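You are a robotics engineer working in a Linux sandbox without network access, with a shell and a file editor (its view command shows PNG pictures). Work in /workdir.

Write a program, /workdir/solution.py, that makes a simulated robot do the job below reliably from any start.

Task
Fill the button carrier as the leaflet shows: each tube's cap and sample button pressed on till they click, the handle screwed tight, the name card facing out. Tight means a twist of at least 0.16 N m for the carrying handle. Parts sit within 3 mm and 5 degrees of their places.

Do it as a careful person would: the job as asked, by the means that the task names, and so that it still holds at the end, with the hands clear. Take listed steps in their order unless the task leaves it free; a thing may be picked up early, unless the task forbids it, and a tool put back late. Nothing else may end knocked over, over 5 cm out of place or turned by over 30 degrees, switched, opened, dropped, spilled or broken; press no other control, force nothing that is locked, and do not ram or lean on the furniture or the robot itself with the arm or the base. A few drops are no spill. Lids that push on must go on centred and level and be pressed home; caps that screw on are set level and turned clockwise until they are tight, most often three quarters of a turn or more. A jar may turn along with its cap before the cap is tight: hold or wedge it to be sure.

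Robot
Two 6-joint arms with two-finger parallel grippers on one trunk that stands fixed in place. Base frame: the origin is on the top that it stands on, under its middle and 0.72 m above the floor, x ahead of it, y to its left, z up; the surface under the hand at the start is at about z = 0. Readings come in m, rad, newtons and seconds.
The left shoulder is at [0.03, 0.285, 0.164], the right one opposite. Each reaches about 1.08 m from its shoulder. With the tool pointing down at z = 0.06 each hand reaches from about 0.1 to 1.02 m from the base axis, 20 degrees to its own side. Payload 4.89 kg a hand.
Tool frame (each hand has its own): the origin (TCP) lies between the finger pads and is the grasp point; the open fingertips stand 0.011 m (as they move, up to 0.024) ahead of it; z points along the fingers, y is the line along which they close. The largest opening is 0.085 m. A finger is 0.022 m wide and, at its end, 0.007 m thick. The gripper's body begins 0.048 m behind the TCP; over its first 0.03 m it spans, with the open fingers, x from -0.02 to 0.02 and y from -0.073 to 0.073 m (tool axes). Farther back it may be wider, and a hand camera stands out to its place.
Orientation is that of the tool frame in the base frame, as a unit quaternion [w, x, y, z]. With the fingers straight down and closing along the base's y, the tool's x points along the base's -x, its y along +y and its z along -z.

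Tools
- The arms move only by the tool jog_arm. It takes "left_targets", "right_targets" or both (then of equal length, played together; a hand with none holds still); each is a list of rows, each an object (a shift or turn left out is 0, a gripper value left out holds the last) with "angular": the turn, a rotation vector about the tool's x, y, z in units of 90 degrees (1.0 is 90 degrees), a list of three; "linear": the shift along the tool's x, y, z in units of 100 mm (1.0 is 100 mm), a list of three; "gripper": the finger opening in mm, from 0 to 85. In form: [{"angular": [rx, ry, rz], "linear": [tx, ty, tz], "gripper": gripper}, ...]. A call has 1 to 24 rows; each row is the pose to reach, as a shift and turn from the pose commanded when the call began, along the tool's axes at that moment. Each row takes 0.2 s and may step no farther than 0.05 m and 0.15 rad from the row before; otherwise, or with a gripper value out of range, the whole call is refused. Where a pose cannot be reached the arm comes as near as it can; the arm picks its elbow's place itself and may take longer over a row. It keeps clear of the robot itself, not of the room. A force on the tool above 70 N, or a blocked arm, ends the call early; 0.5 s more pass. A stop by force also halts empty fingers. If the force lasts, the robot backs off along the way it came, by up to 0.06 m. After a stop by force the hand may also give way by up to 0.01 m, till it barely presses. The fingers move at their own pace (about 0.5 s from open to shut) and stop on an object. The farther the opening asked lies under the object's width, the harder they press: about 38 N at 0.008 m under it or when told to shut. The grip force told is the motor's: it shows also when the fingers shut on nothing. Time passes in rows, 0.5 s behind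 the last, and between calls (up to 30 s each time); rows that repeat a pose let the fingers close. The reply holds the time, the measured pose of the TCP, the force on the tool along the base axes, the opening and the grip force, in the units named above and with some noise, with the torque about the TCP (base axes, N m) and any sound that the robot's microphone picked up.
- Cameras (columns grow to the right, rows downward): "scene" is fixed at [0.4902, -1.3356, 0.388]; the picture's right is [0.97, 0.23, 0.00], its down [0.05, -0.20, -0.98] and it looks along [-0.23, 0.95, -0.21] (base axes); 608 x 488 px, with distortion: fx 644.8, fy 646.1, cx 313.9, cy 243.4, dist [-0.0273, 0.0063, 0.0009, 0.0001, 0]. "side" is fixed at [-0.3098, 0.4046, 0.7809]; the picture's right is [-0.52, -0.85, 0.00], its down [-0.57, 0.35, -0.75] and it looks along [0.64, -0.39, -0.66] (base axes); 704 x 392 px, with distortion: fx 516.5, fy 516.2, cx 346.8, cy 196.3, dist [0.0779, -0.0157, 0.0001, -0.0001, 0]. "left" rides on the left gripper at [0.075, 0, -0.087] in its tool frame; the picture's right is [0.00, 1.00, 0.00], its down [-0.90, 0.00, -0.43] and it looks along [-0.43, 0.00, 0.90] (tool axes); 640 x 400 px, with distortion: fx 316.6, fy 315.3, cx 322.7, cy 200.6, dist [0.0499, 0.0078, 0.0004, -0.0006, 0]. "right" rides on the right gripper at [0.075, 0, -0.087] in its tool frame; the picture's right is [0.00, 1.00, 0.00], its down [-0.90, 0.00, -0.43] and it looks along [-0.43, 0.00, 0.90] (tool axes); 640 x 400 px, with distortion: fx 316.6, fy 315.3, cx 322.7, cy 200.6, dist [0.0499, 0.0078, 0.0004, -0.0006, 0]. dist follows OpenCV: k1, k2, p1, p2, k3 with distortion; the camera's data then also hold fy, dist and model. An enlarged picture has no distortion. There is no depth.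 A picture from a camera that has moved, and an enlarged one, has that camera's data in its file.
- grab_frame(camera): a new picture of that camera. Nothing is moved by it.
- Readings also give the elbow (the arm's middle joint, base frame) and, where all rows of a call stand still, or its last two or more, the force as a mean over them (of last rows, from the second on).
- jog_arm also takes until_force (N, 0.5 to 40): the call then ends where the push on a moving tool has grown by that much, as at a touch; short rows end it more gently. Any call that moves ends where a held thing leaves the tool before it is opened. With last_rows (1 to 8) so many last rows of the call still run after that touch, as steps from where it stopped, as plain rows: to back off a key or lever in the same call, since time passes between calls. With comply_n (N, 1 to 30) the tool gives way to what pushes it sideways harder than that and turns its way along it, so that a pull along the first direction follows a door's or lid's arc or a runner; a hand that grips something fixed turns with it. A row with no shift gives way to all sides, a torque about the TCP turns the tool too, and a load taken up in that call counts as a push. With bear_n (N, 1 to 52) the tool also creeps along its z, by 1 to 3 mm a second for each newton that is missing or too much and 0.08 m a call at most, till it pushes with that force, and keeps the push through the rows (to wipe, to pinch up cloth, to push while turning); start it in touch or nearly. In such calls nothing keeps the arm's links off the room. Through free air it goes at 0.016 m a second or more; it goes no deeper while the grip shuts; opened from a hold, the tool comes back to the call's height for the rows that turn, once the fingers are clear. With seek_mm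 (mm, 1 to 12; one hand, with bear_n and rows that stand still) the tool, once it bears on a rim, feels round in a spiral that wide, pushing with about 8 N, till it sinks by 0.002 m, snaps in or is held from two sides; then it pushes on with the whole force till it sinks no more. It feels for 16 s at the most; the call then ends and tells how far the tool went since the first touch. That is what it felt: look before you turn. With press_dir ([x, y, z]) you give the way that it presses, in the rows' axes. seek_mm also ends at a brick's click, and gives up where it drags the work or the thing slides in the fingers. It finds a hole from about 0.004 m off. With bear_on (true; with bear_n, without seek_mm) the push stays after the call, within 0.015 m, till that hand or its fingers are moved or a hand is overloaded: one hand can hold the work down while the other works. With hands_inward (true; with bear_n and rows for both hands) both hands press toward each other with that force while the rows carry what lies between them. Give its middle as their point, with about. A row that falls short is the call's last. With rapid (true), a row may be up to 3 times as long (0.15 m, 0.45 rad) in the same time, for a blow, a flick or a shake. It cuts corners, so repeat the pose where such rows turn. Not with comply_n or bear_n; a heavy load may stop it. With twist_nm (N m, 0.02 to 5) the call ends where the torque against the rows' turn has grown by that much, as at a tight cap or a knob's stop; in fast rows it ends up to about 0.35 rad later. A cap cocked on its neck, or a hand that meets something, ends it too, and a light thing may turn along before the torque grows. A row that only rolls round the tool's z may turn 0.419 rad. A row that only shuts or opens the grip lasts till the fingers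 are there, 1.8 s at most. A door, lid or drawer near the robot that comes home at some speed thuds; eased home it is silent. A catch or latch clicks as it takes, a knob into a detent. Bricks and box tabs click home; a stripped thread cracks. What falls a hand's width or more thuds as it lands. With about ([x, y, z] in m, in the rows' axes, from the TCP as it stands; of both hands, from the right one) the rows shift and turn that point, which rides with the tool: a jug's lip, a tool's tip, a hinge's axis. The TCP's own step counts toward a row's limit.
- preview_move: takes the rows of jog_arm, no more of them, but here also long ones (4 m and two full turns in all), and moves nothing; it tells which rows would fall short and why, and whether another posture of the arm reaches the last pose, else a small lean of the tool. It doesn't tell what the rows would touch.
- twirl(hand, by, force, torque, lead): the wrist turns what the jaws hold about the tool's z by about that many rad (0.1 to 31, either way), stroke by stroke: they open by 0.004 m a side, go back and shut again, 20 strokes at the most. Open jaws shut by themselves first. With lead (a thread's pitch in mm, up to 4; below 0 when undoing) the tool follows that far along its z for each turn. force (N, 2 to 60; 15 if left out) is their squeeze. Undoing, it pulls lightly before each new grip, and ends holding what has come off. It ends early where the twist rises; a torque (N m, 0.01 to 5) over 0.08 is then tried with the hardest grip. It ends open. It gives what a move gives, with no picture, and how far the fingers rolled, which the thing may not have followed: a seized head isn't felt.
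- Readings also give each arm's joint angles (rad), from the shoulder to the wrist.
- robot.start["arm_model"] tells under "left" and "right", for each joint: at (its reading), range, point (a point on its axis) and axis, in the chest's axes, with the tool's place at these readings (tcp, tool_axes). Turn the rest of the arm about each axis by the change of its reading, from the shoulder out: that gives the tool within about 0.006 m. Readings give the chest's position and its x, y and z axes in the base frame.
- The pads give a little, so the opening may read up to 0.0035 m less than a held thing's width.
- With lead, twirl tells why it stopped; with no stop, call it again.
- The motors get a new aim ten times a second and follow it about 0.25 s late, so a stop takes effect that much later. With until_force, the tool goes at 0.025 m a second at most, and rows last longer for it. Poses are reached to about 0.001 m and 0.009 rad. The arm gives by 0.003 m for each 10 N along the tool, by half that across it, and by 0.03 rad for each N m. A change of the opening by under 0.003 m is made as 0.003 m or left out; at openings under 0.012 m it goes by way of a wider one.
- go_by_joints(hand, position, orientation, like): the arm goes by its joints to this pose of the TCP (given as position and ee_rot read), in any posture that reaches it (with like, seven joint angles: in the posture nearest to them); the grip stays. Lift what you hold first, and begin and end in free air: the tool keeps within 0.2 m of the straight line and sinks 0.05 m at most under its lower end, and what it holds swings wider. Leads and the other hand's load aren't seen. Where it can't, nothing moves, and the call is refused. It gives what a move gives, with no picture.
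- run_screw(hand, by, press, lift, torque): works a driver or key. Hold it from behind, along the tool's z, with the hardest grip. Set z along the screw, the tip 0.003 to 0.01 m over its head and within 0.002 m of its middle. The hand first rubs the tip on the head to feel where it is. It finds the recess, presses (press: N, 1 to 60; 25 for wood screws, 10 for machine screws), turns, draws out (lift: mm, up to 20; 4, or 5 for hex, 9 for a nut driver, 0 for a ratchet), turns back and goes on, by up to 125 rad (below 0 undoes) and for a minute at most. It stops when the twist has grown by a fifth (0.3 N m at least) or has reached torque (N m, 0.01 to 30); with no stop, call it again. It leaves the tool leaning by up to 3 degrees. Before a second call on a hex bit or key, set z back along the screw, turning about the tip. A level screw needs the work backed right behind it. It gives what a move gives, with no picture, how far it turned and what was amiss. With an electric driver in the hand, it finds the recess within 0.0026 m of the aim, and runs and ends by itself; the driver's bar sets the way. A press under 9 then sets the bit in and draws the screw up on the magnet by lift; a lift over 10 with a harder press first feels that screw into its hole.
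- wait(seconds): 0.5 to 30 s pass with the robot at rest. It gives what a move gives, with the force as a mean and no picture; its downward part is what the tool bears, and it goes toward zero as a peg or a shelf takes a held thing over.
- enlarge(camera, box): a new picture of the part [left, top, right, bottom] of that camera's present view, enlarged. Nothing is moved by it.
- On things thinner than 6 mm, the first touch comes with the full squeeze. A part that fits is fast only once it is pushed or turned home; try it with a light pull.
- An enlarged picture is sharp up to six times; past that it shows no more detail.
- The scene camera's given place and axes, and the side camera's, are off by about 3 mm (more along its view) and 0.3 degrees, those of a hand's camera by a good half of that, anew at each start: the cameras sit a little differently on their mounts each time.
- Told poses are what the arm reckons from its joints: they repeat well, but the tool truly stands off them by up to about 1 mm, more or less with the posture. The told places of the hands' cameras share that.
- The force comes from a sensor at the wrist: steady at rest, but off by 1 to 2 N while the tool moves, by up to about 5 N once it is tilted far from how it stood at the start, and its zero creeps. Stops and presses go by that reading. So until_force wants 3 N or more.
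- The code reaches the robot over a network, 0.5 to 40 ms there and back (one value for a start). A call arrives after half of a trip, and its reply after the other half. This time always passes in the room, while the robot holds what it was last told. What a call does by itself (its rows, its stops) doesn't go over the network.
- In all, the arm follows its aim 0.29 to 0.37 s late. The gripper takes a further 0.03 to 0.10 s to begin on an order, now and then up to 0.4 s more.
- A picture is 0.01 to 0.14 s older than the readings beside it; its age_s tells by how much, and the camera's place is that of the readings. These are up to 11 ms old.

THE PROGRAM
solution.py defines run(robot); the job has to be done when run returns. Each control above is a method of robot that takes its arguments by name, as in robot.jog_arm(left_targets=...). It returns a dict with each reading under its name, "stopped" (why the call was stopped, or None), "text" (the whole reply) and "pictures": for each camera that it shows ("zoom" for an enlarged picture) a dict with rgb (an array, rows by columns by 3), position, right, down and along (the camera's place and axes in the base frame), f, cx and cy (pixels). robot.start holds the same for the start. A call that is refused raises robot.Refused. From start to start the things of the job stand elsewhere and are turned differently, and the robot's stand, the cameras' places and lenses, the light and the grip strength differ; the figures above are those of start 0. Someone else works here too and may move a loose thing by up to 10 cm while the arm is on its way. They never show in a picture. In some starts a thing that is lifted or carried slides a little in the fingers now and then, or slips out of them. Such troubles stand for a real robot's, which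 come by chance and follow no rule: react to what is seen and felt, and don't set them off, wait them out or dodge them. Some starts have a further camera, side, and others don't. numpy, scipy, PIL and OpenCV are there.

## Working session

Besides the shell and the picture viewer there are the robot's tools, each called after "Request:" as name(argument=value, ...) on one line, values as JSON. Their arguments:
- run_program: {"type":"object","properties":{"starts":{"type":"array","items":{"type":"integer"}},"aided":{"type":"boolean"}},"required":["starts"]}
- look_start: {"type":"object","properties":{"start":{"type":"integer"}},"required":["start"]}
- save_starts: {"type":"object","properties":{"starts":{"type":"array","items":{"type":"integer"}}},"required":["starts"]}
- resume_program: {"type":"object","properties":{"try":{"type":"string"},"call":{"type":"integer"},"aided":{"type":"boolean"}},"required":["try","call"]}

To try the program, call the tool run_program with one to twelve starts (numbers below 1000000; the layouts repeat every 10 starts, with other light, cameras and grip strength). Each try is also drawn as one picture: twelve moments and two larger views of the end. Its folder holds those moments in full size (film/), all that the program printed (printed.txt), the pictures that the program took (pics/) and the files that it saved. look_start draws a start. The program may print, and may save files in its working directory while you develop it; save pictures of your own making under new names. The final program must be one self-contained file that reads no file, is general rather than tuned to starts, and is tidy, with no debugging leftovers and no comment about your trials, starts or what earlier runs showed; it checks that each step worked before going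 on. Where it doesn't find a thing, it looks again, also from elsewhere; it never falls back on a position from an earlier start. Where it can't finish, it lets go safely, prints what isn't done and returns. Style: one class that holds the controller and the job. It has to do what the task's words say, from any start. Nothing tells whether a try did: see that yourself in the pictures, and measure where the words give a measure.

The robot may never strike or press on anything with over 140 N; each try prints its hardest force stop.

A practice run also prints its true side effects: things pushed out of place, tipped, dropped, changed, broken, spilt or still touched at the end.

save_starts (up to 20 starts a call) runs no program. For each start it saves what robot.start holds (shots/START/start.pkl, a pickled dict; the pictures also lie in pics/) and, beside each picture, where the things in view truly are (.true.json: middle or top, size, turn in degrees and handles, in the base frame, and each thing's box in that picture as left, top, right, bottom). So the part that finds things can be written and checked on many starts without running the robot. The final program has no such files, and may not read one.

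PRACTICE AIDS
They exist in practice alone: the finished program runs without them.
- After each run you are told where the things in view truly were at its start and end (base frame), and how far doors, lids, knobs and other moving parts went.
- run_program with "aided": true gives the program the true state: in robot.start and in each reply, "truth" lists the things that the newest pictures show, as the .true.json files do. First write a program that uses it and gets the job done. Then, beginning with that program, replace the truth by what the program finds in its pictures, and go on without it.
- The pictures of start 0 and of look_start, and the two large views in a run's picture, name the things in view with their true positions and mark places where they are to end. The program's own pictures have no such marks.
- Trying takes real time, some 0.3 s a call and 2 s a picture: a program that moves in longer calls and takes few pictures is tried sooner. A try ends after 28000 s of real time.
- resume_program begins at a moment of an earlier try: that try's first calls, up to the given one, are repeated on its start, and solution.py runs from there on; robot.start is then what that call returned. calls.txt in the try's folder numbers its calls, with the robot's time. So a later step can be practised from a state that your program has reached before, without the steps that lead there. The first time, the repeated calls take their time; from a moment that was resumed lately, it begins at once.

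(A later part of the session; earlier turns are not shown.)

```bash
cd /workdir; cat src/35_fallen.py src/40_parts.py src/50_motion.py
```

```text
# ---------------------------------------------------------------- finding what has fallen

# The cylinders that make up each round part, its plainest one first: radius, depth under the part's top, length, what it
# looks like, and the end of the part that has to face the camera for it to show (1 the top, -1 the foot, 0 either).
PIECES = {"tube": [(0.0147, 0.02, 0.022, "part", 0), (0.0131, 0.0021, 0.0039, "white", 0), (0.0145, 0, 0.095, "any", 0)],
          "cap": [(0.018, 0.001, 0.018, "part", 0), (0.0027, 0.001, 0, "any", 1), (0.0162, 0.019, 0, "any", -1)],
          "button": [(0.011, 0.0012, 0.0051, "part", 0), (0.0085, 0, 0, "part", 1), (0.0025, 0.0065, 0.0065, "part", -1)],
          "handle": [(0.016, 0.004, 0.017, "part", 0), (0.0045, 0.028, 0.1, "any", 0)]}
HEIGHTS = np.arange(0.002, 0.17, 0.003)


def heart_depth(kind):
    """How deep under a part's top the middle of its plainest piece lies."""
    return np.dot(PIECES[kind][0][1:3], [1, 0.5])


def is_like(rgb, part):
    return is_coloured(rgb, part.colour) if part.colour else is_dark_wood(rgb) if part.kind == "handle" else is_white(rgb)


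def stray_rays(view, part):
    """For each patch that looks like the part: points on the line of sight to it, from the table upward."""
    mask = cv2.morphologyEx(np.uint8(is_like(view.rgb, part)), cv2.MORPH_OPEN, np.ones((3, 3)))
    _, _, stats, middles = cv2.connectedComponentsWithStats(mask)
    rays = []
    for area, middle in zip(stats[1:, cv2.CC_STAT_AREA], middles[1:]):
        flat = cv2.undistortPoints(middle[None, None], view.lens, view.dist)[0, 0]
        sight = view.axes @ np.r_[flat, 1]
        depths = (HEIGHTS - view.eye[2]) / min(sight[2], -1e-3)
        if sight[2] < -0.4 and 7e-5 < area * (depths[0] / view.lens[0, 0]) ** 2 < 0.008:
            rays.append(view.eye + depths[:, None] * sight)
    return rays


def rate_poses(views, part, hearts, ups, gap):
    """How well the views show a round part in each of these poses."""
    score = np.zeros(len(hearts))
    for view, (radius, depth, wall, looks, end) in itertools.product(views, PIECES[part.kind]):
        tops = hearts + (heart_depth(part.kind) - depth) * ups
        clear, inside = edge_rating(view, round_outline(view, tops, radius, wall, ups, 24), min(gap, radius / 2))
        if looks != "any":
            clear = (0.3 + clear) * (is_white(inside) if looks == "white" else is_like(inside, part))
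        score += clear.mean(1) * (np.where(end * (ups * (view.eye - tops)).sum(1) > 0, 0.3, 0) if end else 1)
    return score / len(views)


def fit_fallen(views, part, places):
    """The top and the axes of a round part that lies in any pose near one of the places, and how well it shows there."""
    random, radius = np.random.default_rng(0), PIECES[part.kind][0][0]
    ball = radius * unit(random.normal(size=(50, 3))) * random.random((50, 1)) ** 0.3
    filled = sum(is_like(sample(view, places[:, None] + ball), part).mean(1) for view in views)
    ups = unit(random.normal(size=(1500, 3)))
    hearts = places[np.argsort(-filled)[:6]].mean(0) + 0 * ups
    for gap, count in ((0.003, 100), (0.002, 50), (0.0012, 25), (0.0007, 15), (0.0004, 10)):
        best = np.argsort(-rate_poses(views, part, hearts, ups, gap))[:count]
        hearts, ups = np.vstack([hearts[best]] * 2), np.vstack([ups[best], -ups[best]])
        score = rate_poses(views, part, hearts, ups, gap)
        for _ in range(12):
            shift, lean = gap * random.normal(size=(2, 2 * count, 3)) * random.random((2, 2 * count, 1))
            tried = hearts + shift, unit(ups + lean / max(radius, ROUND[part.kind].height / 3))
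            rating = rate_poses(views, part, *tried, gap)
            better = rating > score
            hearts[better], ups[better], score[better] = tried[0][better], tried[1][better], rating[better]
    heart, up = hearts[score.argmax()], ups[score.argmax()]
    tilt, yaw = np.arccos(up[2]), np.arctan2(up[1], up[0])
    square = np.round(tilt / (np.pi / 2)) * np.pi / 2
    axes = turn(Z, yaw) @ turn(Y, square if abs(tilt - square) < 0.05 else tilt)
    return heart + heart_depth(part.kind) * axes[:, 2], axes, score.max()


def refit_fallen(view, part):
    """The top of a fallen round part, more exactly from one close view; None if it isn't there any more."""
    up, shifts = part.axes[:, 2], grid_on(np.zeros(3), 0.004, 0.00025).reshape(-1, 3)
    score = rate_poses([view], part, part.top - heart_depth(part.kind) * up + shifts, up + 0 * shifts, 0.0005)
    refit_fallen.last = score.max(), np.median(score)
    return part.top + shifts[score.argmax()] if score.max() > 1.3 * np.median(score) + 0.05 else None


# ---------------------------------------------------------------- holding the parts

HOLDER = np.array([-0.083, 0.0, 0.0])
# A part's width, the opening that takes it, the opening that lets it go, how deep under its top it is gripped, how far the
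# fingertips reach past that point, the height of its top in the carrier, and that height while its place is looked at.
HOLD = {
    "tube": SimpleNamespace(width=0.029, open=0.045, loose=0.045, depth=0.016, inset=0.016, seated=0.103, hover=0.15),
    "cap": SimpleNamespace(width=0.037, open=0.053, loose=0.053, depth=0.0085, inset=0.0075, seated=0.11, hover=0.175),
    "button": SimpleNamespace(width=0.023, open=0.039, loose=0.039, depth=0.003, inset=0.0065, seated=0.1172, hover=0.18),
    "handle": SimpleNamespace(width=0.032, open=0.048, loose=0.048, depth=0.011, inset=0.013, seated=0.17, hover=0.215),
    "card": SimpleNamespace(width=0.002, open=0.013, loose=0.006, depth=0.007, inset=0.006, seated=0.059, hover=0.1)}
# For a fallen part: how deep under its top it can be gripped, how far the fingers may reach under that point,
# and the tilts in degrees at which it can be put down, the most useful first.
FALLEN = {"tube": SimpleNamespace(depths=(0.016, 0.048, 0.08), reaches=(0.01,), rests=(0, 90)),
          "cap": SimpleNamespace(depths=(0.0095,), reaches=(0.008, 0.014), rests=(0, 90, 180)),
          "button": SimpleNamespace(depths=(0.0038,), reaches=(0.003, 0.007), rests=(30, 60, 68, 180)),
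          "handle": SimpleNamespace(depths=(0.012,), reaches=(0.01,), rests=(90,)),
          "card": SimpleNamespace(depths=(), reaches=(), rests=(0,))}
LIFT, SQUEEZE, RACK_TOP = 0.05, 0.007, 0.018
LEVELS = np.array([-0.026, -0.016, -0.008, 0, 0.01, 0.02, 0.032, 0.046, 0.062, 0.08, 0.1, 0.115, 0.13, 0.17])
YAWS = [turn(Z, yaw) for yaw in np.radians(np.arange(0, 360, 15))]


def part_solids(kind, top, axes):
    if kind == "card":
        return [solid(top - CARD_HALF[2] * axes[:, 2], CARD_HALF, axes=axes)]
    shape = ROUND[kind]
    pieces = [(shape.radius, 0.024), (0.0075, shape.height)] if kind == "handle" else [(shape.radius, shape.height)]
    return [solid(top - length / 2 * axes[:, 2], (0, 0, length / 2), radius, axes=axes) for radius, length in pieces]


def stand_solids(kind, top, axes):
    """What a part stands in at the start."""
    if kind == "card":
        return [solid(at(top, 0.011), (0.006, 0.046, 0.011), axes=axes),
                solid(at(top + PLATE_AT * axes[:, 1], 0), (*PLATE_HALF, PLATE_TOP), axes=axes)]
    return {"tube": [upright(top, 0.043, RACK_TOP)], "cap": [], "handle": [upright(top, 0.018, 0.035)],
            "button": [upright(top, 0.03, 0.008), upright(top, 0.007, 0.018)]}[kind]


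def part_balls(kind):
    """A part as balls (x, y, z, radius) from the middle of its top."""
    ring = [axes[:2, 0] for axes in YAWS[::3]]
    return np.array({
        "tube": [(0, 0, -d, 0.0145) for d in np.linspace(0.012, 0.08, 7)] + [(*(0.0095 * v), -0.09, 0.005) for v in ring],
        "cap": [(*(0.0135 * v), -d, 0.005) for v in ring for d in (0.005, 0.014)],
        "button": [(*(0.0085 * v), -0.003, 0.003) for v in ring] + [(0, 0, -0.009, 0.004)],
        "handle": [(0, 0, -0.012, 0.017)] + [(0, 0, -d, 0.0075) for d in np.linspace(0.03, 0.134, 10)],
        "card": [(0, y, -d, 0.002) for y in np.linspace(-0.04, 0.04, 8) for d in (0.002, 0.025, 0.048)]}[kind])


def grasps(kind):
    """Ways to hold a part that let it be set in its place, the best first.

    Each has a cost, the TCP and the tool's axes from the middle of the part's top, and the way up.
    """
    hold, ways = HOLD[kind], []
    if kind == "card":
        # The card is held near an end, so that the gripper's knuckles pass between two caps.
        choices = [(yaw, tilt, (0.034 * end - 0.0008 * tilt * np.sign(yaw)) * Y, hold.inset)
                   for yaw, tilt, end in itertools.product((90, -90), (0, 3, -3, 6, -6, 9, -9, 12, -12), (1, -1))]
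        choices = [choice for choice in choices if norm(choice[2]) < 0.04]
    else:
        choices = [(0, tilt, back * np.sign(tilt) * X, hold.inset) for tilt in (0, 12, -12, 24, -24, 36, -36, 45, -45)
                   for back in ((0, 0.005) if kind == "cap" and tilt else (0,))]
        choices += [(0, tilt, 0 * X, 0.006) for tilt in (46, -46, 55, -55) if kind != "button"]
    for yaw, tilt, aside, inset in choices:
        axes = pointing_down(*np.radians([yaw, tilt]))
        raised = 0.008 * abs(axes[2, 0]) * (kind in ("cap", "button"))
        tcp = aside + (raised - hold.depth) * Z - (tip_of(hold.width) - inset) * axes[:, 2]
        cost = abs(tilt) / 30 + (kind != "card") * (0.3 * (tilt < 0) + 80 * norm(aside))
        ways.append(SimpleNamespace(cost=cost, tcp=tcp, axes=axes, up=-axes[:, 2] if kind == "cap" else Z))
    return sorted(ways, key=lambda way: way.cost)


def makeshift_grasps(part):
    """Ways to take a fallen round part as it lies, with the lowest edge of the fingers under the point that they grip."""
    ways = []
    for axes, tilt, depth, reach in itertools.product((part.axes, part.axes @ YAWS[12]), np.radians(np.arange(-60, 61, 15)),
                                                      FALLEN[part.kind].depths, FALLEN[part.kind].reaches):
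        tool = pointing_down(np.arctan2(-axes[0, 1], axes[1, 1]), tilt)
        tcp = -reach * Z + tool @ [0.011 * np.clip(tilt / 0.4, -1, 1), 0, -tip_of(HOLD[part.kind].width)]
        ways.append(SimpleNamespace(cost=0.5 * abs(tilt) + 0.005 / reach, tcp=tcp @ axes - depth * Z, axes=axes.T @ tool, up=Z))
    return sorted(ways, key=lambda way: way.cost)


def tool_for(grasp, top, axes):
    """The pose of the tool when a part that is held so has this pose."""
    return top + axes @ grasp.tcp, axes @ grasp.axes


TIGHT = 0.16
COLOURED = ("tube", "cap", "button")
# For setting a part in: from how far over its place it goes slowly, the force that ends its way, and how near it then is.
ENTRY = {"tube": (0.028, 12, 0.014), "cap": (0.018, 6, 0.0035), "button": (0.012, 5, 0.005),
         "handle": (0.02, 6, 0.009), "card": (0.018, 3, 0.006)}
TRIES = np.array([(0, 0, 0), (0, 1, 0), (0, -1, 0), (1, 0, 0), (-1, 0, 0), (1, 1, 0), (-1, -1, 0), (1, -1, 0), (-1, 1, 0)]) * [0.002, 0.0016, 0]
# Where each kind of thing is looked for at first: the middle and the half sizes of an area.
ZONES = {"tube": (np.array([0.3, 0.28, 0]), 0.28), "cap": (np.array([0.17, -0.28, 0]), (0.19, 0.25)),
         "button": (np.array([0.25, -0.3, 0]), (0.15, 0.28)), "handle": (np.array([0.1, 0.2, 0]), 0.25),
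         "card": (np.array([0.1, 0.28, 0]), 0.2), "carrier": (np.array([0.2, 0, 0]), 0.15), "leaflet": (np.array([0.36, -0.33, 0]), 0.2)}
# Where the hands' cameras stand for the first look round, and the tools' tilt there in degrees.
POSTS = {"right": [((0.3, -0.25, 0.48), 18), ((0.2, 0.0, 0.5), 35), ((0.26, -0.36, 0.48), 20)],
         "left": [((0.54, 0.26, 0.45), 50), ((0.33, 0.2, 0.46), 25)]}
# The part of the table on which a fallen thing is looked for, and the places that are looked at for it.
TABLE = solid((0.2, 0, 0), (0.42, 0.65, 0.01))
LOOKOUTS = [np.array([x, y, 0]) for x, y in ((0.25, 0), (0.3, 0.3), (0.22, -0.28), (0.02, -0.18), (0.02, 0.2), (0.48, 0.05), (0.3, -0.5))]


# ---------------------------------------------------------------- the controller and the job

class CarrierJob:
    def __init__(self, robot):
        self.robot = robot
        self.state = robot.start
        self.random = np.random.default_rng(0)
        self.things = {}
        self.parts = {(kind, colour): SimpleNamespace(kind=kind, colour=colour, name=f"{colour or ''} {kind}".strip(), top=None,
                                                      axes=np.eye(3), face=-1, not_at=[], doubted=False,
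                                                      fallen=False, placed=False, done=False)
                      for kind in HOLD for colour in (COLOURS if kind in COLOURED else [None])}
        self.carrier = None
        self.layout = None
        self.clicked = False
        self.wall = 0.58
        self.floor = 0.17
        self.held = {hand: None for hand in HANDS}
        self.barred = {hand: [] for hand in HANDS}
        self.gains = {hand: np.ones(3) for hand in HANDS}
        self.correction = {hand: np.zeros(6) for hand in HANDS}
        self.cameras = {}
        for hand in HANDS:
            view, (tcp, axes) = make_view(robot.start["pictures"][hand]), self.pose(hand)
            view.eye, view.axes = (view.eye - tcp) @ axes, axes.T @ view.axes
            self.cameras[hand] = view

    # -- readings

    def call(self, control, **arguments):
        reply = getattr(self.robot, control)(**arguments)
        if "left_position" in reply:
            self.state = reply
        self.clicked |= any(sound in str(reply.get("heard")) for sound in ("snap", "click"))
        return reply

    def pose(self, hand):
        w, x, y, z = self.state[hand + "_ee_rot"]
        return np.array(self.state[hand + "_position"]), Rotation.from_quat([x, y, z, w]).as_matrix()

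    def joints(self, hand):
        return np.delete(self.state[hand + "_joint angles"], 2)

    def width(self, hand):
        return self.state[hand + "_grip_width"]

    def force(self, hand):
        return np.array(self.state[hand + "_ft_force"])

    # -- keeping clear

    def obstacles(self, ignore=()):
        return [s for name, solids in self.things.items() if name not in ignore for s in solids]

    def shoulder_room(self, hand, swings):
        """The least room that the shoulder has on its way from here to each of these angles."""
        now = self.joints(hand)[0]
        steps = now + np.arange(-120, 121) * 0.04
        centres, radii = link_balls(forward(hand, np.c_[steps, np.zeros((len(steps), 5))])[2][1:2], 0.02)
        room = (distance_to(centres, self.obstacles(["leaflet"])) - radii).min(1) - 0.002
        room = np.where(room >= room[120] - 0.001, np.maximum(room, 0.001), room)
        return np.interp(swings, steps, np.r_[np.minimum.accumulate(room[120::-1])[:0:-1], np.minimum.accumulate(room[120:])])

    def spare(self, hand, q, width=None, loaded=True, ignore=(), others=None):
        """For rows of joint angles: the room left beyond the least that has to be kept.

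        There is a row of results for each posture of the other arm in others, if that is given.
        """
        q = np.atleast_2d(q)
        postures = [self.joints(OTHER[hand])] if others is None else others
        result = np.full((len(postures), len(q)), -1.0)
        good = joints_allowed(np.nan_to_num(q, nan=9))
        if good.any():
            tcp, axes, links = forward(hand, q[good])
            load = self.held[hand].balls if loaded and self.held[hand] else np.empty((0, 4))
            balls = np.vstack([load, gripper_balls(self.width(hand) if width is None else width)])
            tool = tcp[:, None] + balls[:, :3] @ axes.transpose(0, 2, 1)
            arm, arm_radii = link_balls(links[2:])
            wrist, wrist_radii = link_balls(links[5:])
            body, radii = np.concatenate([tool, arm], 1), np.r_[balls[:, 3], arm_radii + 0.002]
            front, front_radii = np.concatenate([tool, wrist], 1), np.r_[balls[:, 3], wrist_radii]
            gaps = [distance_to(body, self.obstacles(ignore)) - radii - 0.002,
                    distance_to(body, POST) - radii - 0.006 * (np.arange(len(radii)) >= len(load)),
                    distance_to(front, FEET) - front_radii,
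                    self.wall - body[..., 1] - radii - 0.012,
                    4 * (front[..., 2] - front_radii - self.floor),
                    link_distance(tool, links[4]) - balls[:, 3] - 0.03]
            gaps += [link_distance(front, link) - front_radii - keep for link, keep in zip(links, (0.03, 0.038, 0.037))]
            own = np.min([g.min(1) for g in gaps], 0)
            for row, posture in zip(result, postures):
                row[good] = np.minimum(own, (distance_to(body, arm_solids(OTHER[hand], posture)) - radii).min(1) - 0.026)
            result[:, good] = np.where(self.shoulder_room(hand, q[good, 0]) > 0, result[:, good], -1)
        return result[0] if others is None else result

    def route(self, hand, goal, keep):
        """Joint angles from here to goal with clear straight stretches between them, or None."""
        ends = np.array([self.joints(hand), goal])
        at_ends = self.spare(hand, ends)
        if at_ends[1] < 0:
            return None

        def clear(a, b):
            q = np.linspace(a, b, int(np.abs(b - a) @ LEVER / 0.015) + 2)
            away = np.abs(q[:, None] - ends) @ LEVER
            return np.all(self.spare(hand, q) >= np.minimum(keep, (at_ends - 0.001 + 0.05 * away).min(1)))

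        if clear(*ends):
            return ends
        tcp, axes, _ = forward(hand, ends)
        outward = unit((tcp - FOOT * MIRROR[hand]) * [1, 1, 0])
        near = np.vstack([inverse(hand, tcp + up * Z + out * outward - back * axes[:, :, 2], axes)
                          for up in (0.0, 0.05, 0.1, 0.2) for out, back in ((0, 0), (0.05, 0), (0.12, 0), (0, 0.06))])
        loose = self.random.uniform([ends[:, 0].min() - 0.5, -0.8, 0.6, 0, 0, 0], [ends[:, 0].max() + 0.5, 0.6, 2.3, 0, 0, 0], (300, 6))
        mix = ends[0] + self.random.random((len(loose), 1)) * (ends[1] - ends[0])
        loose[:, 3] = loose[:, 1] + loose[:, 2] - (mix[:, 1] + mix[:, 2] - mix[:, 3])
        loose[:, 4:] = mix[:, 4:]
        near, loose = near[self.spare(hand, near) > keep / 2], loose[self.spare(hand, loose) > keep + 0.01]
        nodes = np.vstack([ends, near, loose[:40]])
        cost = norm((nodes[:, None] - nodes) * LEVER, axis=-1) + 0.05
        checked = set()
        for _ in range(200):
            length, before = dijkstra(cost, indices=0, return_predecessors=True)
            if not np.isfinite(length[1]):
                return None
            path = [1]
            while path[0] != 0:
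                path.insert(0, before[path[0]])
            for a, b in zip(path, path[1:]):
                if (a, b) not in checked and not clear(nodes[a], nodes[b]):
                    cost[a, b] = cost[b, a] = 0
                    break
                checked.add((a, b))
            else:
                return nodes[path]
        return None

    def low_way(self, hand, goal, up):
        """Poses that lift the held part just clear and bring it to goal low over bare table, where a fall does least harm."""
        now, (tcp, tool), load, cell = self.joints(hand), self.pose(hand), self.held[hand].balls, 0.012
        rises = tcp + np.arange(0.006, LIFT, 0.002)[:, None] * up
        start, end = rises[np.argmax(self.spare(hand, inverse(hand, rises, tool)) > 0.004)], forward(hand, goal)[0][0]
        length, ahead = norm((end - start)[:2]), unit((end - start) * [1, 1, 0] + 1e-6 * X)
        angle = np.abs(goal - now).sum() + 1e-6
        count = int(max(length / cell, angle / 0.25)) + 1
        steps = np.arange(-7, count + 8)
        share = np.clip(steps / count, 0, 1)
        heights = np.sort(np.r_[start[2] + LEVELS, end[2]])
        points = (at(start, 0) + (share * length + (steps - share * count) * cell)[:, None, None, None] * ahead
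                  + cell * np.arange(-10, 11)[:, None, None] * np.cross(Z, ahead) + heights[:, None] * Z)
        axes = forward(hand, now + share[:, None] * (goal - now))[1]
        room = np.array([self.spare(hand, inverse(hand, layer.reshape(-1, 3), a)).reshape(layer.shape[:2]) for layer, a in zip(points, axes)])
        first, last = (7, 10, np.searchsorted(heights, start[2])), (7 + count, 10, np.searchsorted(heights, end[2]))
        keep = np.minimum(0.005, np.min([max(room[c], 0) - 0.001 + 0.1 * norm(points - points[c], axis=-1) for c in (first, last)], 0))
        fall = points[..., 2] + (load[:, :3] @ axes[:, 2].T - load[:, 3:]).min(0)[:, None, None]
        crowd = np.exp(-distance_to(points[:, :, :1] * [1, 1, 0], self.obstacles() + POST + FEET) / 0.03)
        risk = 1 + 50 * fall * (1 + 2 * crowd) + 1500 * np.maximum(0.015 - room, 0)
        cells = cheapest_way(points, np.where((room > keep) & (fall > 0.004), risk, np.inf), first, last)
        if cells is None:
            return None
        turned = np.r_[0, np.cumsum(Rotation.from_matrix(axes[1:] @ axes[:-1].transpose(0, 2, 1)).magnitude() + 1e-9)]
        rows = paced(np.vstack([np.r_[tcp, 0], np.c_[points[cells], turned[cells[0]]]]))
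        axes = forward(hand, now + np.interp(rows[:, 3], turned, share)[:, None] * (goal - now))[1]
        return list(zip(rows[:, :3], axes))

    def parking(self, hand):
        """Where this arm is and where else it can wait."""
        return np.vstack([self.joints(hand), PARKED[self.spare(hand, PARKED, others=[PARKED[1]])[0] > 0.015]])

    # -- moving

    def jog(self, hand, poses, opening=None, **options):
        """One jog through poses given in the base frame; False if it is stopped or falls short."""
        tcp, axes = self.pose(hand)
        rows = [{"linear": (10 * (p - tcp) @ axes).tolist(),
                 "angular": (Rotation.from_matrix(axes.T @ r).as_rotvec() * 2 / np.pi).tolist()} for p, r in poses]
        if opening is not None:
            rows = [dict(row, gripper=1000 * opening) for row in rows]
        reply = self.call("jog_arm", **{hand + "_targets": rows}, **options)
        if "out of reach" in reply["text"] and norm(self.pose(hand)[0] - poses[-1][0]) > 0.002:
            self.barred[hand].append(self.joints(hand))
            return False
        return not reply["stopped"]

    def follow(self, hand, poses, opening=None, **options):
        return all(self.jog(hand, poses[first:first + 22], opening, **options) for first in range(0, len(poses), 22))

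    def slide(self, hand, goal, goal_axes=None, step=0.025, **options):
        """A straight move of the tool."""
        tcp, axes = self.pose(hand)
        spin = np.zeros(3) if goal_axes is None else Rotation.from_matrix(goal_axes @ axes.T).as_rotvec()
        count = int(1.5 * max(norm(goal - tcp) / step, norm(spin) / 0.12)) + 1
        poses = [(tcp + t * (goal - tcp), turn(spin, t) @ axes) for t in eased(count)]
        return self.follow(hand, poses + poses[-1:], **options)

    def set_fingers(self, hand, opening):
        self.call("jog_arm", **{hand + "_targets": [{"gripper": 1000 * opening}] * 2})
        return self.width(hand)

    def travel(self, hand, path, opening=None):
        """Moves along a route."""
        rows = []
        for a, b in zip(path, path[1:]):
            tcp, axes, _ = forward(hand, np.linspace(a, b, 21))
            spin = Rotation.from_matrix(axes[1:] @ axes[:-1].transpose(0, 2, 1)).magnitude()
            count = int(30 * max(norm(np.diff(tcp, axis=0), axis=1).max() / 0.042, spin.max() / 0.125)) + 1
            rows += [a + t * (b - a) for t in eased(count)] + [b]
        tcp, axes, _ = forward(hand, np.array(rows))
        return self.follow(hand, list(zip(tcp, axes)), opening) and norm(self.pose(hand)[0] - tcp[-1]) < 0.01

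    def go(self, hand, goal):
        for keep in (0.015, 0.004):
            path = self.route(hand, goal, keep)
            if path is not None:
                return self.travel(hand, path)
        return False

    def make_way(self, hand, q, **model):
        """Moves the other arm aside, if need be, so that this one has room in all these postures."""
        other = OTHER[hand]
        places = self.parking(other)
        room = np.minimum(self.spare(hand, q, others=places, **model).min(1), 0.05)
        gap = [(distance_to(link_balls(forward(hand, q)[2][4:])[0], arm_solids(other, place))).min() for place in places]
        merit = room + 0.1 * np.minimum(gap, 0.22) - 0.002 * np.abs(places - places[0]) @ LEVER
        for i in np.argsort(-merit):
            if room[i] < 0:
                break
            if i == 0 or self.go(other, places[i]):
                return True
        return False

    # -- looking

    def snap(self, hand, box=None):
        if box is None:
            picture = self.call("grab_frame", camera=hand)["pictures"][hand]
        else:
            picture = self.call("enlarge", camera=hand, box=box)["pictures"]["zoom"]
        return corrected(make_view(picture, self.gains[hand]), self.correction[hand])

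    def snap_at(self, hand, point, radius):
        """An enlarged picture of what lies within radius of the point."""
        tcp, axes = self.pose(hand)
        camera, point = self.cameras[hand], (point - tcp) @ axes
        size = np.array(camera.rgb.shape[1::-1])
        depth = (point - camera.eye) @ camera.axes[:, 2]
        half = size / size[1] * np.clip(camera.lens[0, 0] * radius / depth, size[1] / 10, size[1] / 2)
        middle = np.clip(project(camera, point), half, size - half)
        return self.snap(hand, [int(round(v)) for v in np.r_[middle - half, middle + half]])

    def look_at(self, hand, target, distance, facing=-Z, spread=0.03, ignore=()):
        """Brings the hand's camera to where nothing hides the target; False if there is no such place."""
        axes = np.array([pointing_down(yaw, tilt) for yaw in np.radians(np.arange(0, 360, 15))
                         for tilt in np.radians(np.arange(-25, 60, 10))])
        sight = axes @ SIGHT
        eyes = target - distance * sight
        q = inverse(hand, eyes - axes @ CAMERA_AT, axes)
        spare = self.spare(hand, q)
        cost = 2 * norm(sight - facing, axis=1) + 0.5 * norm((q - self.joints(hand)) * LEVER, axis=1) + 10 * np.maximum(0.04 - spare, 0)
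        corners = target + spread * np.array([X, -X, Y, -Y])
        lines = eyes[:, None, None] + np.linspace(0.05, 0.9, 20)[:, None, None] * (corners - eyes[:, None, None])
        cost += 1.5 * (distance_to(lines, self.obstacles(ignore)).min(1) <= 0).mean(1)
        tried = 0
        for i in sorted(np.flatnonzero(spare > 0.012), key=lambda i: cost[i]):
            blinds = arm_solids(hand, q[i])[:7] + arm_solids(OTHER[hand], self.joints(OTHER[hand])) + POST
            if distance_to(lines[i], blinds).min() > 0.001:
                if self.go(hand, q[i]):
                    return True
                tried += 1
                if tried == 3:
                    break
        return False

    def stand_at(self, hand, eye, yaw, tilt):
        """Brings the hand's camera to this place; the angles are the tool's, in degrees."""
        axes = pointing_down(*np.radians([yaw, tilt]))
        q = inverse(hand, eye - axes @ CAMERA_AT, axes)[0]
        return self.spare(hand, q)[0] > 0.005 and self.go(hand, q)

    def calibrate(self, hand, shots):
        """Finds how the camera sits on its mount from pictures of the open fingers, given with the tool's poses."""
        def scene(shift):
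            return [(corrected(view, np.r_[shift, 0, 0, 0]), finger_outline(*pose, 0.085)) for view, pose in shots]

        shift, share = fit_outlines(scene, np.zeros(3), black_edge, (0.005, 0.002, 0.0015))
        if share > 0.5:
            self.correction[hand][:3] += shift
        return share > 0.5
```

```bash
cd /workdir; sed -n 1,330p src/60_job.py
```

```text
    # -- what is where

    def note(self, part, top, axes=np.eye(3)):
        part.top, part.axes = top, axes
        self.things[part.name] = part_solids(part.kind, top, axes)

    def note_carrier(self, place):
        self.carrier = place
        self.things["carrier"] = [solid(at(place, CARRIER_TOP / 2), np.r_[CARRIER_HALF, CARRIER_TOP / 2], axes=turn(Z, place[2]))]
        for part in self.parts.values():
            if part.placed:
                self.note(part, self.seat(part), turn(Z, place[2]))

    def seat(self, part):
        """Where the top of a part belongs."""
        offset = HOLES[self.layout.index(part.colour)] if part.colour else HOLDER * (part.kind == "card")
        return at(self.carrier, HOLD[part.kind].seated) + turn(Z, self.carrier[2]) @ offset

    def detect(self, part, view, near, half):
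        """The pose in which the view shows a part that is still to be fitted, within half of near; or None."""
        if part.kind == "card":
            return find_card(view, near, half)
        tops = find_round(view, part.kind, part.colour, at(near, ROUND[part.kind].top), half)
        wrong = part.not_at + [p.top for p in self.parts.values() if p.kind != part.kind and p.top is not None]
        tops = [top for top in tops if all(norm((top - other)[:2]) > 0.015 for other in wrong)]
        if part.kind == "tube":
            index = list(COLOURS).index(part.colour)
            votes = [label_votes(view, top) for top in tops]
            tops = [top for top, vote in zip(tops, votes) if vote[index] > max(0.35, np.delete(vote, index).max())]
        return (tops[0], np.eye(3)) if tops else None

    def take_in(self, view, parts):
        """Notes those of the parts that the view shows, and gives the others."""
        missing = []
        for part in parts:
            near, half = ZONES[part.kind] if part.top is None else (part.top, 0.13)
            pose = self.detect(part, view, near, half)
            if pose is None:
                missing.append(part)
            else:
                self.note(part, *pose)
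                self.things[part.name + "'s stand"] = stand_solids(part.kind, *pose)
        return missing

    def views_of(self, target, distance=0.38):
        """Pictures of a place from one side after another."""
        hands = sorted(HANDS, key=lambda hand: norm(self.pose(hand)[0] - target))
        for facing, hand in itertools.product((-Z - 0.2 * X, -Z + 0.4 * Y, -Z - 0.4 * Y, -Z - 0.6 * X), hands):
            if self.look_at(hand, target, distance, unit(facing)):
                yield self.snap(hand)

    def search(self, part):
        """Looks for a part round where it was last seen, and notes where its fellows are as well."""
        if not part.fallen:
            fellows = [p for p in self.parts.values()
                       if p.kind == part.kind and p.top is not None and not (p.placed or p.fallen or p is part)]
            for view in self.views_of(at(ZONES[part.kind][0] if part.top is None else part.top, 0.03)):
                self.take_in(view, fellows)
                if not self.take_in(view, [part]):
                    return
        if part.top is None or not self.locate(part):
            raise RuntimeError(f"the {part.name} is not to be seen")

    def close_views(self, point, radius):
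        """Enlarged pictures of what lies round a point, from three sides if there is room."""
        views = []
        for hand, axes in itertools.product(sorted(HANDS, key=lambda hand: norm(self.pose(hand)[0] - point)), YAWS[::8]):
            if len(views) < 3 and self.look_at(hand, point, 0.26, unit(0.65 * axes[:, 0] - Z), 0.015):
                view = self.snap_at(hand, point, radius)
                views += [view] * all(norm(view.eye - other.eye) > 0.07 for other in views)
        return views

    def leads(self, part):
        """Lines on which a fallen part may lie: under where it was last, then toward each unexplained patch of its colour."""
        yield at(part.top, 0) + HEIGHTS[:, None] * Z, []
        alike = [p.name for p in self.parts.values() if p.colour == part.colour] + ["leaflet"] + ["carrier"] * (part.kind == "handle")
        known = [s for name in alike for s in self.things.get(name, [])] + FEET + POST
        known.append(solid(at(self.seat(self.parts["card", None]), 0.012), (0.007, 0.046, 0.012), axes=turn(Z, self.carrier[2])))
        for target in [at(part.top, 0.02)] * 3 + LOOKOUTS:
            for hand in sorted(HANDS, key=lambda hand: norm(self.pose(hand)[0] - target)):
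                if self.look_at(hand, target, 0.42, unit(0.5 * turn(Z, 2 * np.pi * self.random.random()) @ X - Z)):
                    view = self.snap(hand)
                    rays = [ray for ray in stray_rays(view, part) if distance_to(ray, known).min() > 0.002 and distance_to(ray[0], [TABLE]) == 0]
                    yield from ((ray, [view]) for ray in sorted(rays, key=lambda ray: norm(ray[0] - part.top))[:2])
                    break

    def locate(self, part):
        """Finds a part that has fallen, wherever and however it lies; False if it can't."""
        self.things.pop(part.name, None)
        part.fallen, self.floor, tried = True, 0.14, []
        alike = [s for p in self.parts.values() if p.colour == part.colour for s in self.things.get(p.name, [])]
        try:
            for ray, views in self.leads(part):
                if sum(norm(ray[5] - other) < 0.02 for other in tried) < 2:
                    tried.append(ray[5])
                    views += self.close_views(ray[18], 0.05 + 0.7 * ROUND[part.kind].height)
                    places = (ray[:, None, None] + grid_on(np.zeros(3), 0.009, 0.003)).reshape(-1, 3)
                    top, axes, score = fit_fallen(views, part, places[distance_to(places, alike) > 0]) if len(views) > 2 else (None, None, 0)
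                    self.located = top, axes, score, len(views)
                    if score > 0.7 and distance_to(top, alike) > 0:
                        self.note(part, top, axes)
                        return True
            return False
        finally:
            self.floor = 0.0

    def search_carrier(self, first=()):
        near = ZONES["carrier"][0] if self.carrier is None else at(self.carrier, 0)
        for view in itertools.chain(first, self.views_of(near)):
            place = find_carrier(view, near, 0.15)
            if place is not None:
                return self.note_carrier(place)
        raise RuntimeError("the carrier is not to be seen")

    def tour(self, hand, posts):
        """Pictures from several posts, which also serve to calibrate the camera."""
        shots = [(self.snap(hand), self.pose(hand)) for eye, tilt in posts if self.stand_at(hand, np.array(eye), 0, tilt)]
        if not shots or not self.calibrate(hand, shots):
            raise RuntimeError(f"the {hand} camera doesn't show the fingers where they should be")
        self.gains[hand] = white_balance([view for view, _ in shots])
        for view, _ in shots:
            view.rgb *= self.gains[hand]
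        return [corrected(view, self.correction[hand]) for view, _ in shots]

    def read_leaflet(self, views):
        for view in itertools.chain(views, self.views_of(ZONES["leaflet"][0], 0.48)):
            found = find_leaflet(view)
            if found is None:
                continue
            foot, axes = found
            sheet = solid(foot + LEAFLET_HALF[0] * axes[:, 0], LEAFLET_HALF, rounding=0.003, axes=axes)
            behind = solid(at(foot + 2 * LEAFLET_HALF[0] * axes[:, 0], 0.13), (0.015, LEAFLET_HALF[1], 0.13), axes=axes @ turn(Y, np.pi / 2 - LEAFLET_LEAN))
            self.things["leaflet"] = [sheet, behind]
            self.layout = read_plan(view, foot + axes @ PLAN_AT, axes)
            if self.layout is None and self.look_at("right", foot + axes @ PLAN_AT, 0.4):
                self.layout = read_plan(self.snap_at("right", foot + axes @ PLAN_AT, 0.07), foot + axes @ PLAN_AT, axes)
            if self.layout:
                return
        raise RuntimeError("the leaflet can't be read")

    def survey(self):
        """Finds everything from well above it."""
        self.things["leaflet"] = [solid((0.52, -0.35, 0.12), (0.18, 0.35, 0.15))]
        self.slide("right", at(self.pose("right")[0], 0.36))
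        views = self.tour("right", POSTS["right"])
        for kind in ("button", "cap", "handle", "card"):
            missing = [part for part in self.parts.values() if part.kind == kind]
            for view in views:
                missing = self.take_in(view, missing)
        self.read_leaflet(views[::-1])
        self.search_carrier(views)
        if self.parts["handle", None].top is None:
            self.search(self.parts["handle", None])
        views = self.tour("left", POSTS["left"])
        self.wall = max(self.wall, *map(find_wall, views))
        missing = [part for part in self.parts.values() if part.top is None]
        for view in views:
            missing = self.take_in(view, missing)
        for part in missing:
            if part.top is None and part.kind != "card":
                self.search(part)
        self.floor = 0.0

    # -- picking up and carrying

    def goals(self, part):
        """The poses in which a part may be set in its place."""
        turns = [turn(Z, self.carrier[2] + np.pi * (part.face > 0))] if part.kind == "card" else YAWS
        return [(self.seat(part), axes) for axes in turns]

    def options(self, hand, grasp, poses, rises, width, ignore, least=0.0):
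        """For each pose of a part: the arm's joint angles with the tool raised so, and what its lack of room costs."""
        tcp, axes = map(np.array, zip(*(tool_for(grasp, *pose) for pose in poses)))
        q = np.array([inverse(hand, tcp + rise, axes) for rise in rises])
        places = self.parking(OTHER[hand])
        room = self.spare(hand, q.reshape(-1, 6), width, False, ignore, places).reshape(len(places), len(rises), -1).min(1).max(0)
        usable = (room > least) & (np.abs(q[0] - q[-1]).max(1) < 1)
        for posture in self.barred[hand]:
            usable &= (np.abs(q - posture) @ LEVER).min(0) > 0.06
        return q, np.where(usable, 60 * np.maximum(0.012 - room, 0), np.inf)

    def place_options(self, hand, grasp, part):
        hold = HOLD[part.kind]
        poses = self.goals(part)
        rises = np.linspace(0 * Z, (hold.hover - hold.seated) * Z, 4)
        below = [p.name for p in self.parts.values() if p.colour == part.colour and part.colour]
        q, cost = self.options(hand, grasp, poses, rises, hold.loose, [part.name] + below, -0.002 * (part.kind == "card"))
        return poses, q, cost

    def rest_options(self, hand, grasp, part):
        """The same for putting a part down: a button on the empty rack, whose wood is kind to its pin, others on the bare table."""
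        if part.kind == "button":
            holes = [self.things[p.name + "'s stand"][0][:3] for p in self.parts.values() if p.kind == "tube"]
            spots = [at((a + b) / 2, RACK_TOP) for a, b in itertools.combinations(holes, 2) if 0.085 < norm(a - b) < 0.11]
        else:
            points = grid_on(0.28 * X, (0.18, 0.42), 0.03).reshape(-1, 3)
            room = distance_to(points, self.obstacles([part.name]) + POST + FEET)
            spots = points[np.argsort(norm(points - part.top, axis=1) - 6 * np.minimum(room, 0.1))[:4]]
        balls, poses, ranks = part_balls(part.kind), [], []
        for (rank, rest), sign in itertools.product(enumerate(FALLEN[part.kind].rests), (1, -1)):
            lean = turn(Y, sign * np.radians(rest))
            offset = at(-(balls[:, :3] @ lean.T).mean(0), (balls[:, 3] - balls[:, :3] @ lean[2]).max())
            if (lean @ grasp.axes)[2, 2] < -0.3 and (sign > 0 or rest % 180):
                poses += [(spot + yaw @ offset, yaw @ lean) for spot in spots for yaw in YAWS[::2]]
                ranks += [rank] * (len(poses) - len(ranks))
        if not poses:
            return [None], np.full((1, 1, 6), np.nan), np.array([np.inf])
        q, cost = self.options(hand, grasp, poses, (0 * Z, LIFT * Z, 0.015 * Z), HOLD[part.kind].loose, [part.name], -0.002)
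        return poses, q, cost + 2 * np.array(ranks)

    def best_plan(self, part, ways, targets):
        """Chooses the hand and the grasp that have the most room at both ends of the way; None if none has room."""
        starts = [(part.top, part.axes @ axes) for axes in (YAWS[:1] if part.kind == "card" else YAWS)]
        best = SimpleNamespace(cost=np.inf)
        for grasp, hand in itertools.product(ways, HANDS):
            if best.cost < grasp.cost + 0.4 and hand == HANDS[0]:
                break
            ups = np.array([axes @ grasp.up if axes[2, 2] > 0.99 else Z for _, axes in starts])
            pick, pick_cost = self.options(hand, grasp, starts, np.linspace(0 * ups, LIFT * ups, 4), HOLD[part.kind].open, [part.name])
            pick_cost += [6 * abs(axes[2] @ grasp.axes[:, 1]) for _, axes in starts]
            if np.isfinite(pick_cost).any():
                _, place, place_cost = targets(hand, grasp, part)
                moves = 0.3 * np.abs(pick[-1][:, None] - place[-1]) @ LEVER + 0.15 * (np.abs(pick[-1] - self.joints(hand)) @ LEVER)[:, None]
                cost = np.nan_to_num(grasp.cost + pick_cost[:, None] + place_cost + moves, nan=np.inf, posinf=np.inf)
                i, k = np.unravel_index(cost.argmin(), cost.shape)
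                if cost[i, k] < best.cost:
                    best = SimpleNamespace(cost=cost[i, k], hand=hand, grasp=grasp, spin=YAWS[i], up=ups[i], direct=targets == self.place_options,
                                           postures=np.vstack([place[-1, k], pick[:, i]]))
        return best if best.cost < np.inf else None

    def plan(self, part):
        """How to bring a part to its place or, failing that, to where it lies better."""
        plan = self.best_plan(part, grasps(part.kind), self.place_options) or self.best_plan(part, makeshift_grasps(part), self.rest_options)
        if plan is None:
            raise RuntimeError(f"no hand has room for the {part.name}")
        return plan

    def spot(self, hand, part):
        """The exact pose of a part that is near the hand and near where it was noted; or None."""
        if part.kind == "card":
            # From here the card shows only edge on, so its earlier measure stands unless it has moved.
            pose = fit_card(self.snap_at(hand, part.top, 0.08), part.top, part.axes)
            return (part.top, part.axes) if pose and norm(pose[0] - part.top) < 0.004 else pose
        if part.fallen:
            top = refit_fallen(self.snap_at(hand, part.top - heart_depth(part.kind) * part.axes[:, 2], 0.05), part)
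        else:
            view = self.snap_at(hand, part.top, 0.05)
            pose = self.detect(part, view, part.top, 0.025)
            top = pose and fit_round(view, part.kind, pose[0])
        return None if top is None else (top, part.axes)

    def approach(self, part):
        """Brings a hand over a part, wherever that is by then."""
        for _ in range(5):
            plan = self.plan(part)
            hand, opening = plan.hand, HOLD[part.kind].open
            if abs(self.width(hand) - opening) > 0.003:
                self.set_fingers(hand, opening)
            if not (self.make_way(hand, plan.postures, ignore=[part.name]) and self.go(hand, plan.postures[-1])):
                self.barred[hand].append(plan.postures[-1])
                continue
            expected, pose = part.top, self.spot(hand, part)
            if pose is None:
                self.search(part)
                if norm(part.top - expected) < 0.006 and part.fallen:
                    return plan
                if norm(part.top - expected) < 0.006:
                    part.not_at += [part.top] * part.doubted
                    part.doubted = True
                continue
            self.note(part, *pose)
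            if norm(part.top - expected) < 0.008:
                return plan
        raise RuntimeError(f"no hand gets to the {part.name}")

    def pick(self, part):
        """Takes a part and brings it near where the plan, which is given back, wants it."""
        plan = self.approach(part)
        hand, hold, part_axes = plan.hand, HOLD[part.kind], part.axes @ plan.spin
        tcp, axes = tool_for(plan.grasp, part.top, part_axes)
        self.go(hand, plan.postures[-1])
        if self.slide(hand, tcp + 0.9 * LIFT * plan.up, axes):
            self.slide(hand, tcp, axes, step=0.008, until_force=6)
        if norm(self.pose(hand)[0] - tcp) > 0.003:
            self.slide(hand, tcp + LIFT * plan.up)
            self.barred[hand].append(plan.postures[1])
            raise RuntimeError(f"something is in the way of the fingers at the {part.name}")
        self.set_fingers(hand, max(hold.width - SQUEEZE, 0))
        tcp, axes = self.pose(hand)
        self.take_hold(hand, part, part.top - axes[:, 1] * ((part.top - tcp) @ axes[:, 1]), part_axes)
        del self.things[part.name]
        self.check_grip(hand)
        way = self.low_way(hand, plan.postures[0], plan.up)
        if way is None:
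            self.slide(hand, tcp + LIFT * plan.up, step=0.012)
        else:
            self.follow(hand, way + way[-1:])
        self.check_grip(hand)
        return plan

    def take_hold(self, hand, part, top, part_axes):
        """Notes that the hand holds a part, which is in this pose now."""
        tcp, axes = self.pose(hand)
        balls = part_balls(part.kind)
        balls[:, :3] = (top + balls[:, :3] @ part_axes.T - tcp) @ axes
        self.held[hand] = SimpleNamespace(part=part, tcp=(tcp - top) @ part_axes, axes=part_axes.T @ axes, balls=balls)

    def held_pose(self, hand):
        tcp, axes = self.pose(hand)
        part_axes = axes @ self.held[hand].axes.T
        return tcp - part_axes @ self.held[hand].tcp, part_axes

    def check_grip(self, hand):
        """Makes sure that the part is in the fingers; if it isn't, the hand lets go and clears the place."""
        part = self.held[hand].part
        if not -min(0.004, HOLD[part.kind].width / 2) < self.width(hand) - HOLD[part.kind].width < 0.002:
            self.release(hand)
            part.fallen = True
            raise RuntimeError(f"the {part.name} is not in the fingers")

    def check_hold(self, hand):
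        """Sees whether the upright part has slid in the fingers."""
        part, (top, axes) = self.held[hand].part, self.held_pose(hand)
        if part.kind != "card":
            slide = find_slide(self.snap_at(hand, top, 0.03), part.kind, top, axes[:, 2], self.pose(hand)[1][:, 1])
            self.take_hold(hand, part, top + slide, axes)
        self.check_grip(hand)

    def bring(self, hand, targets):
```

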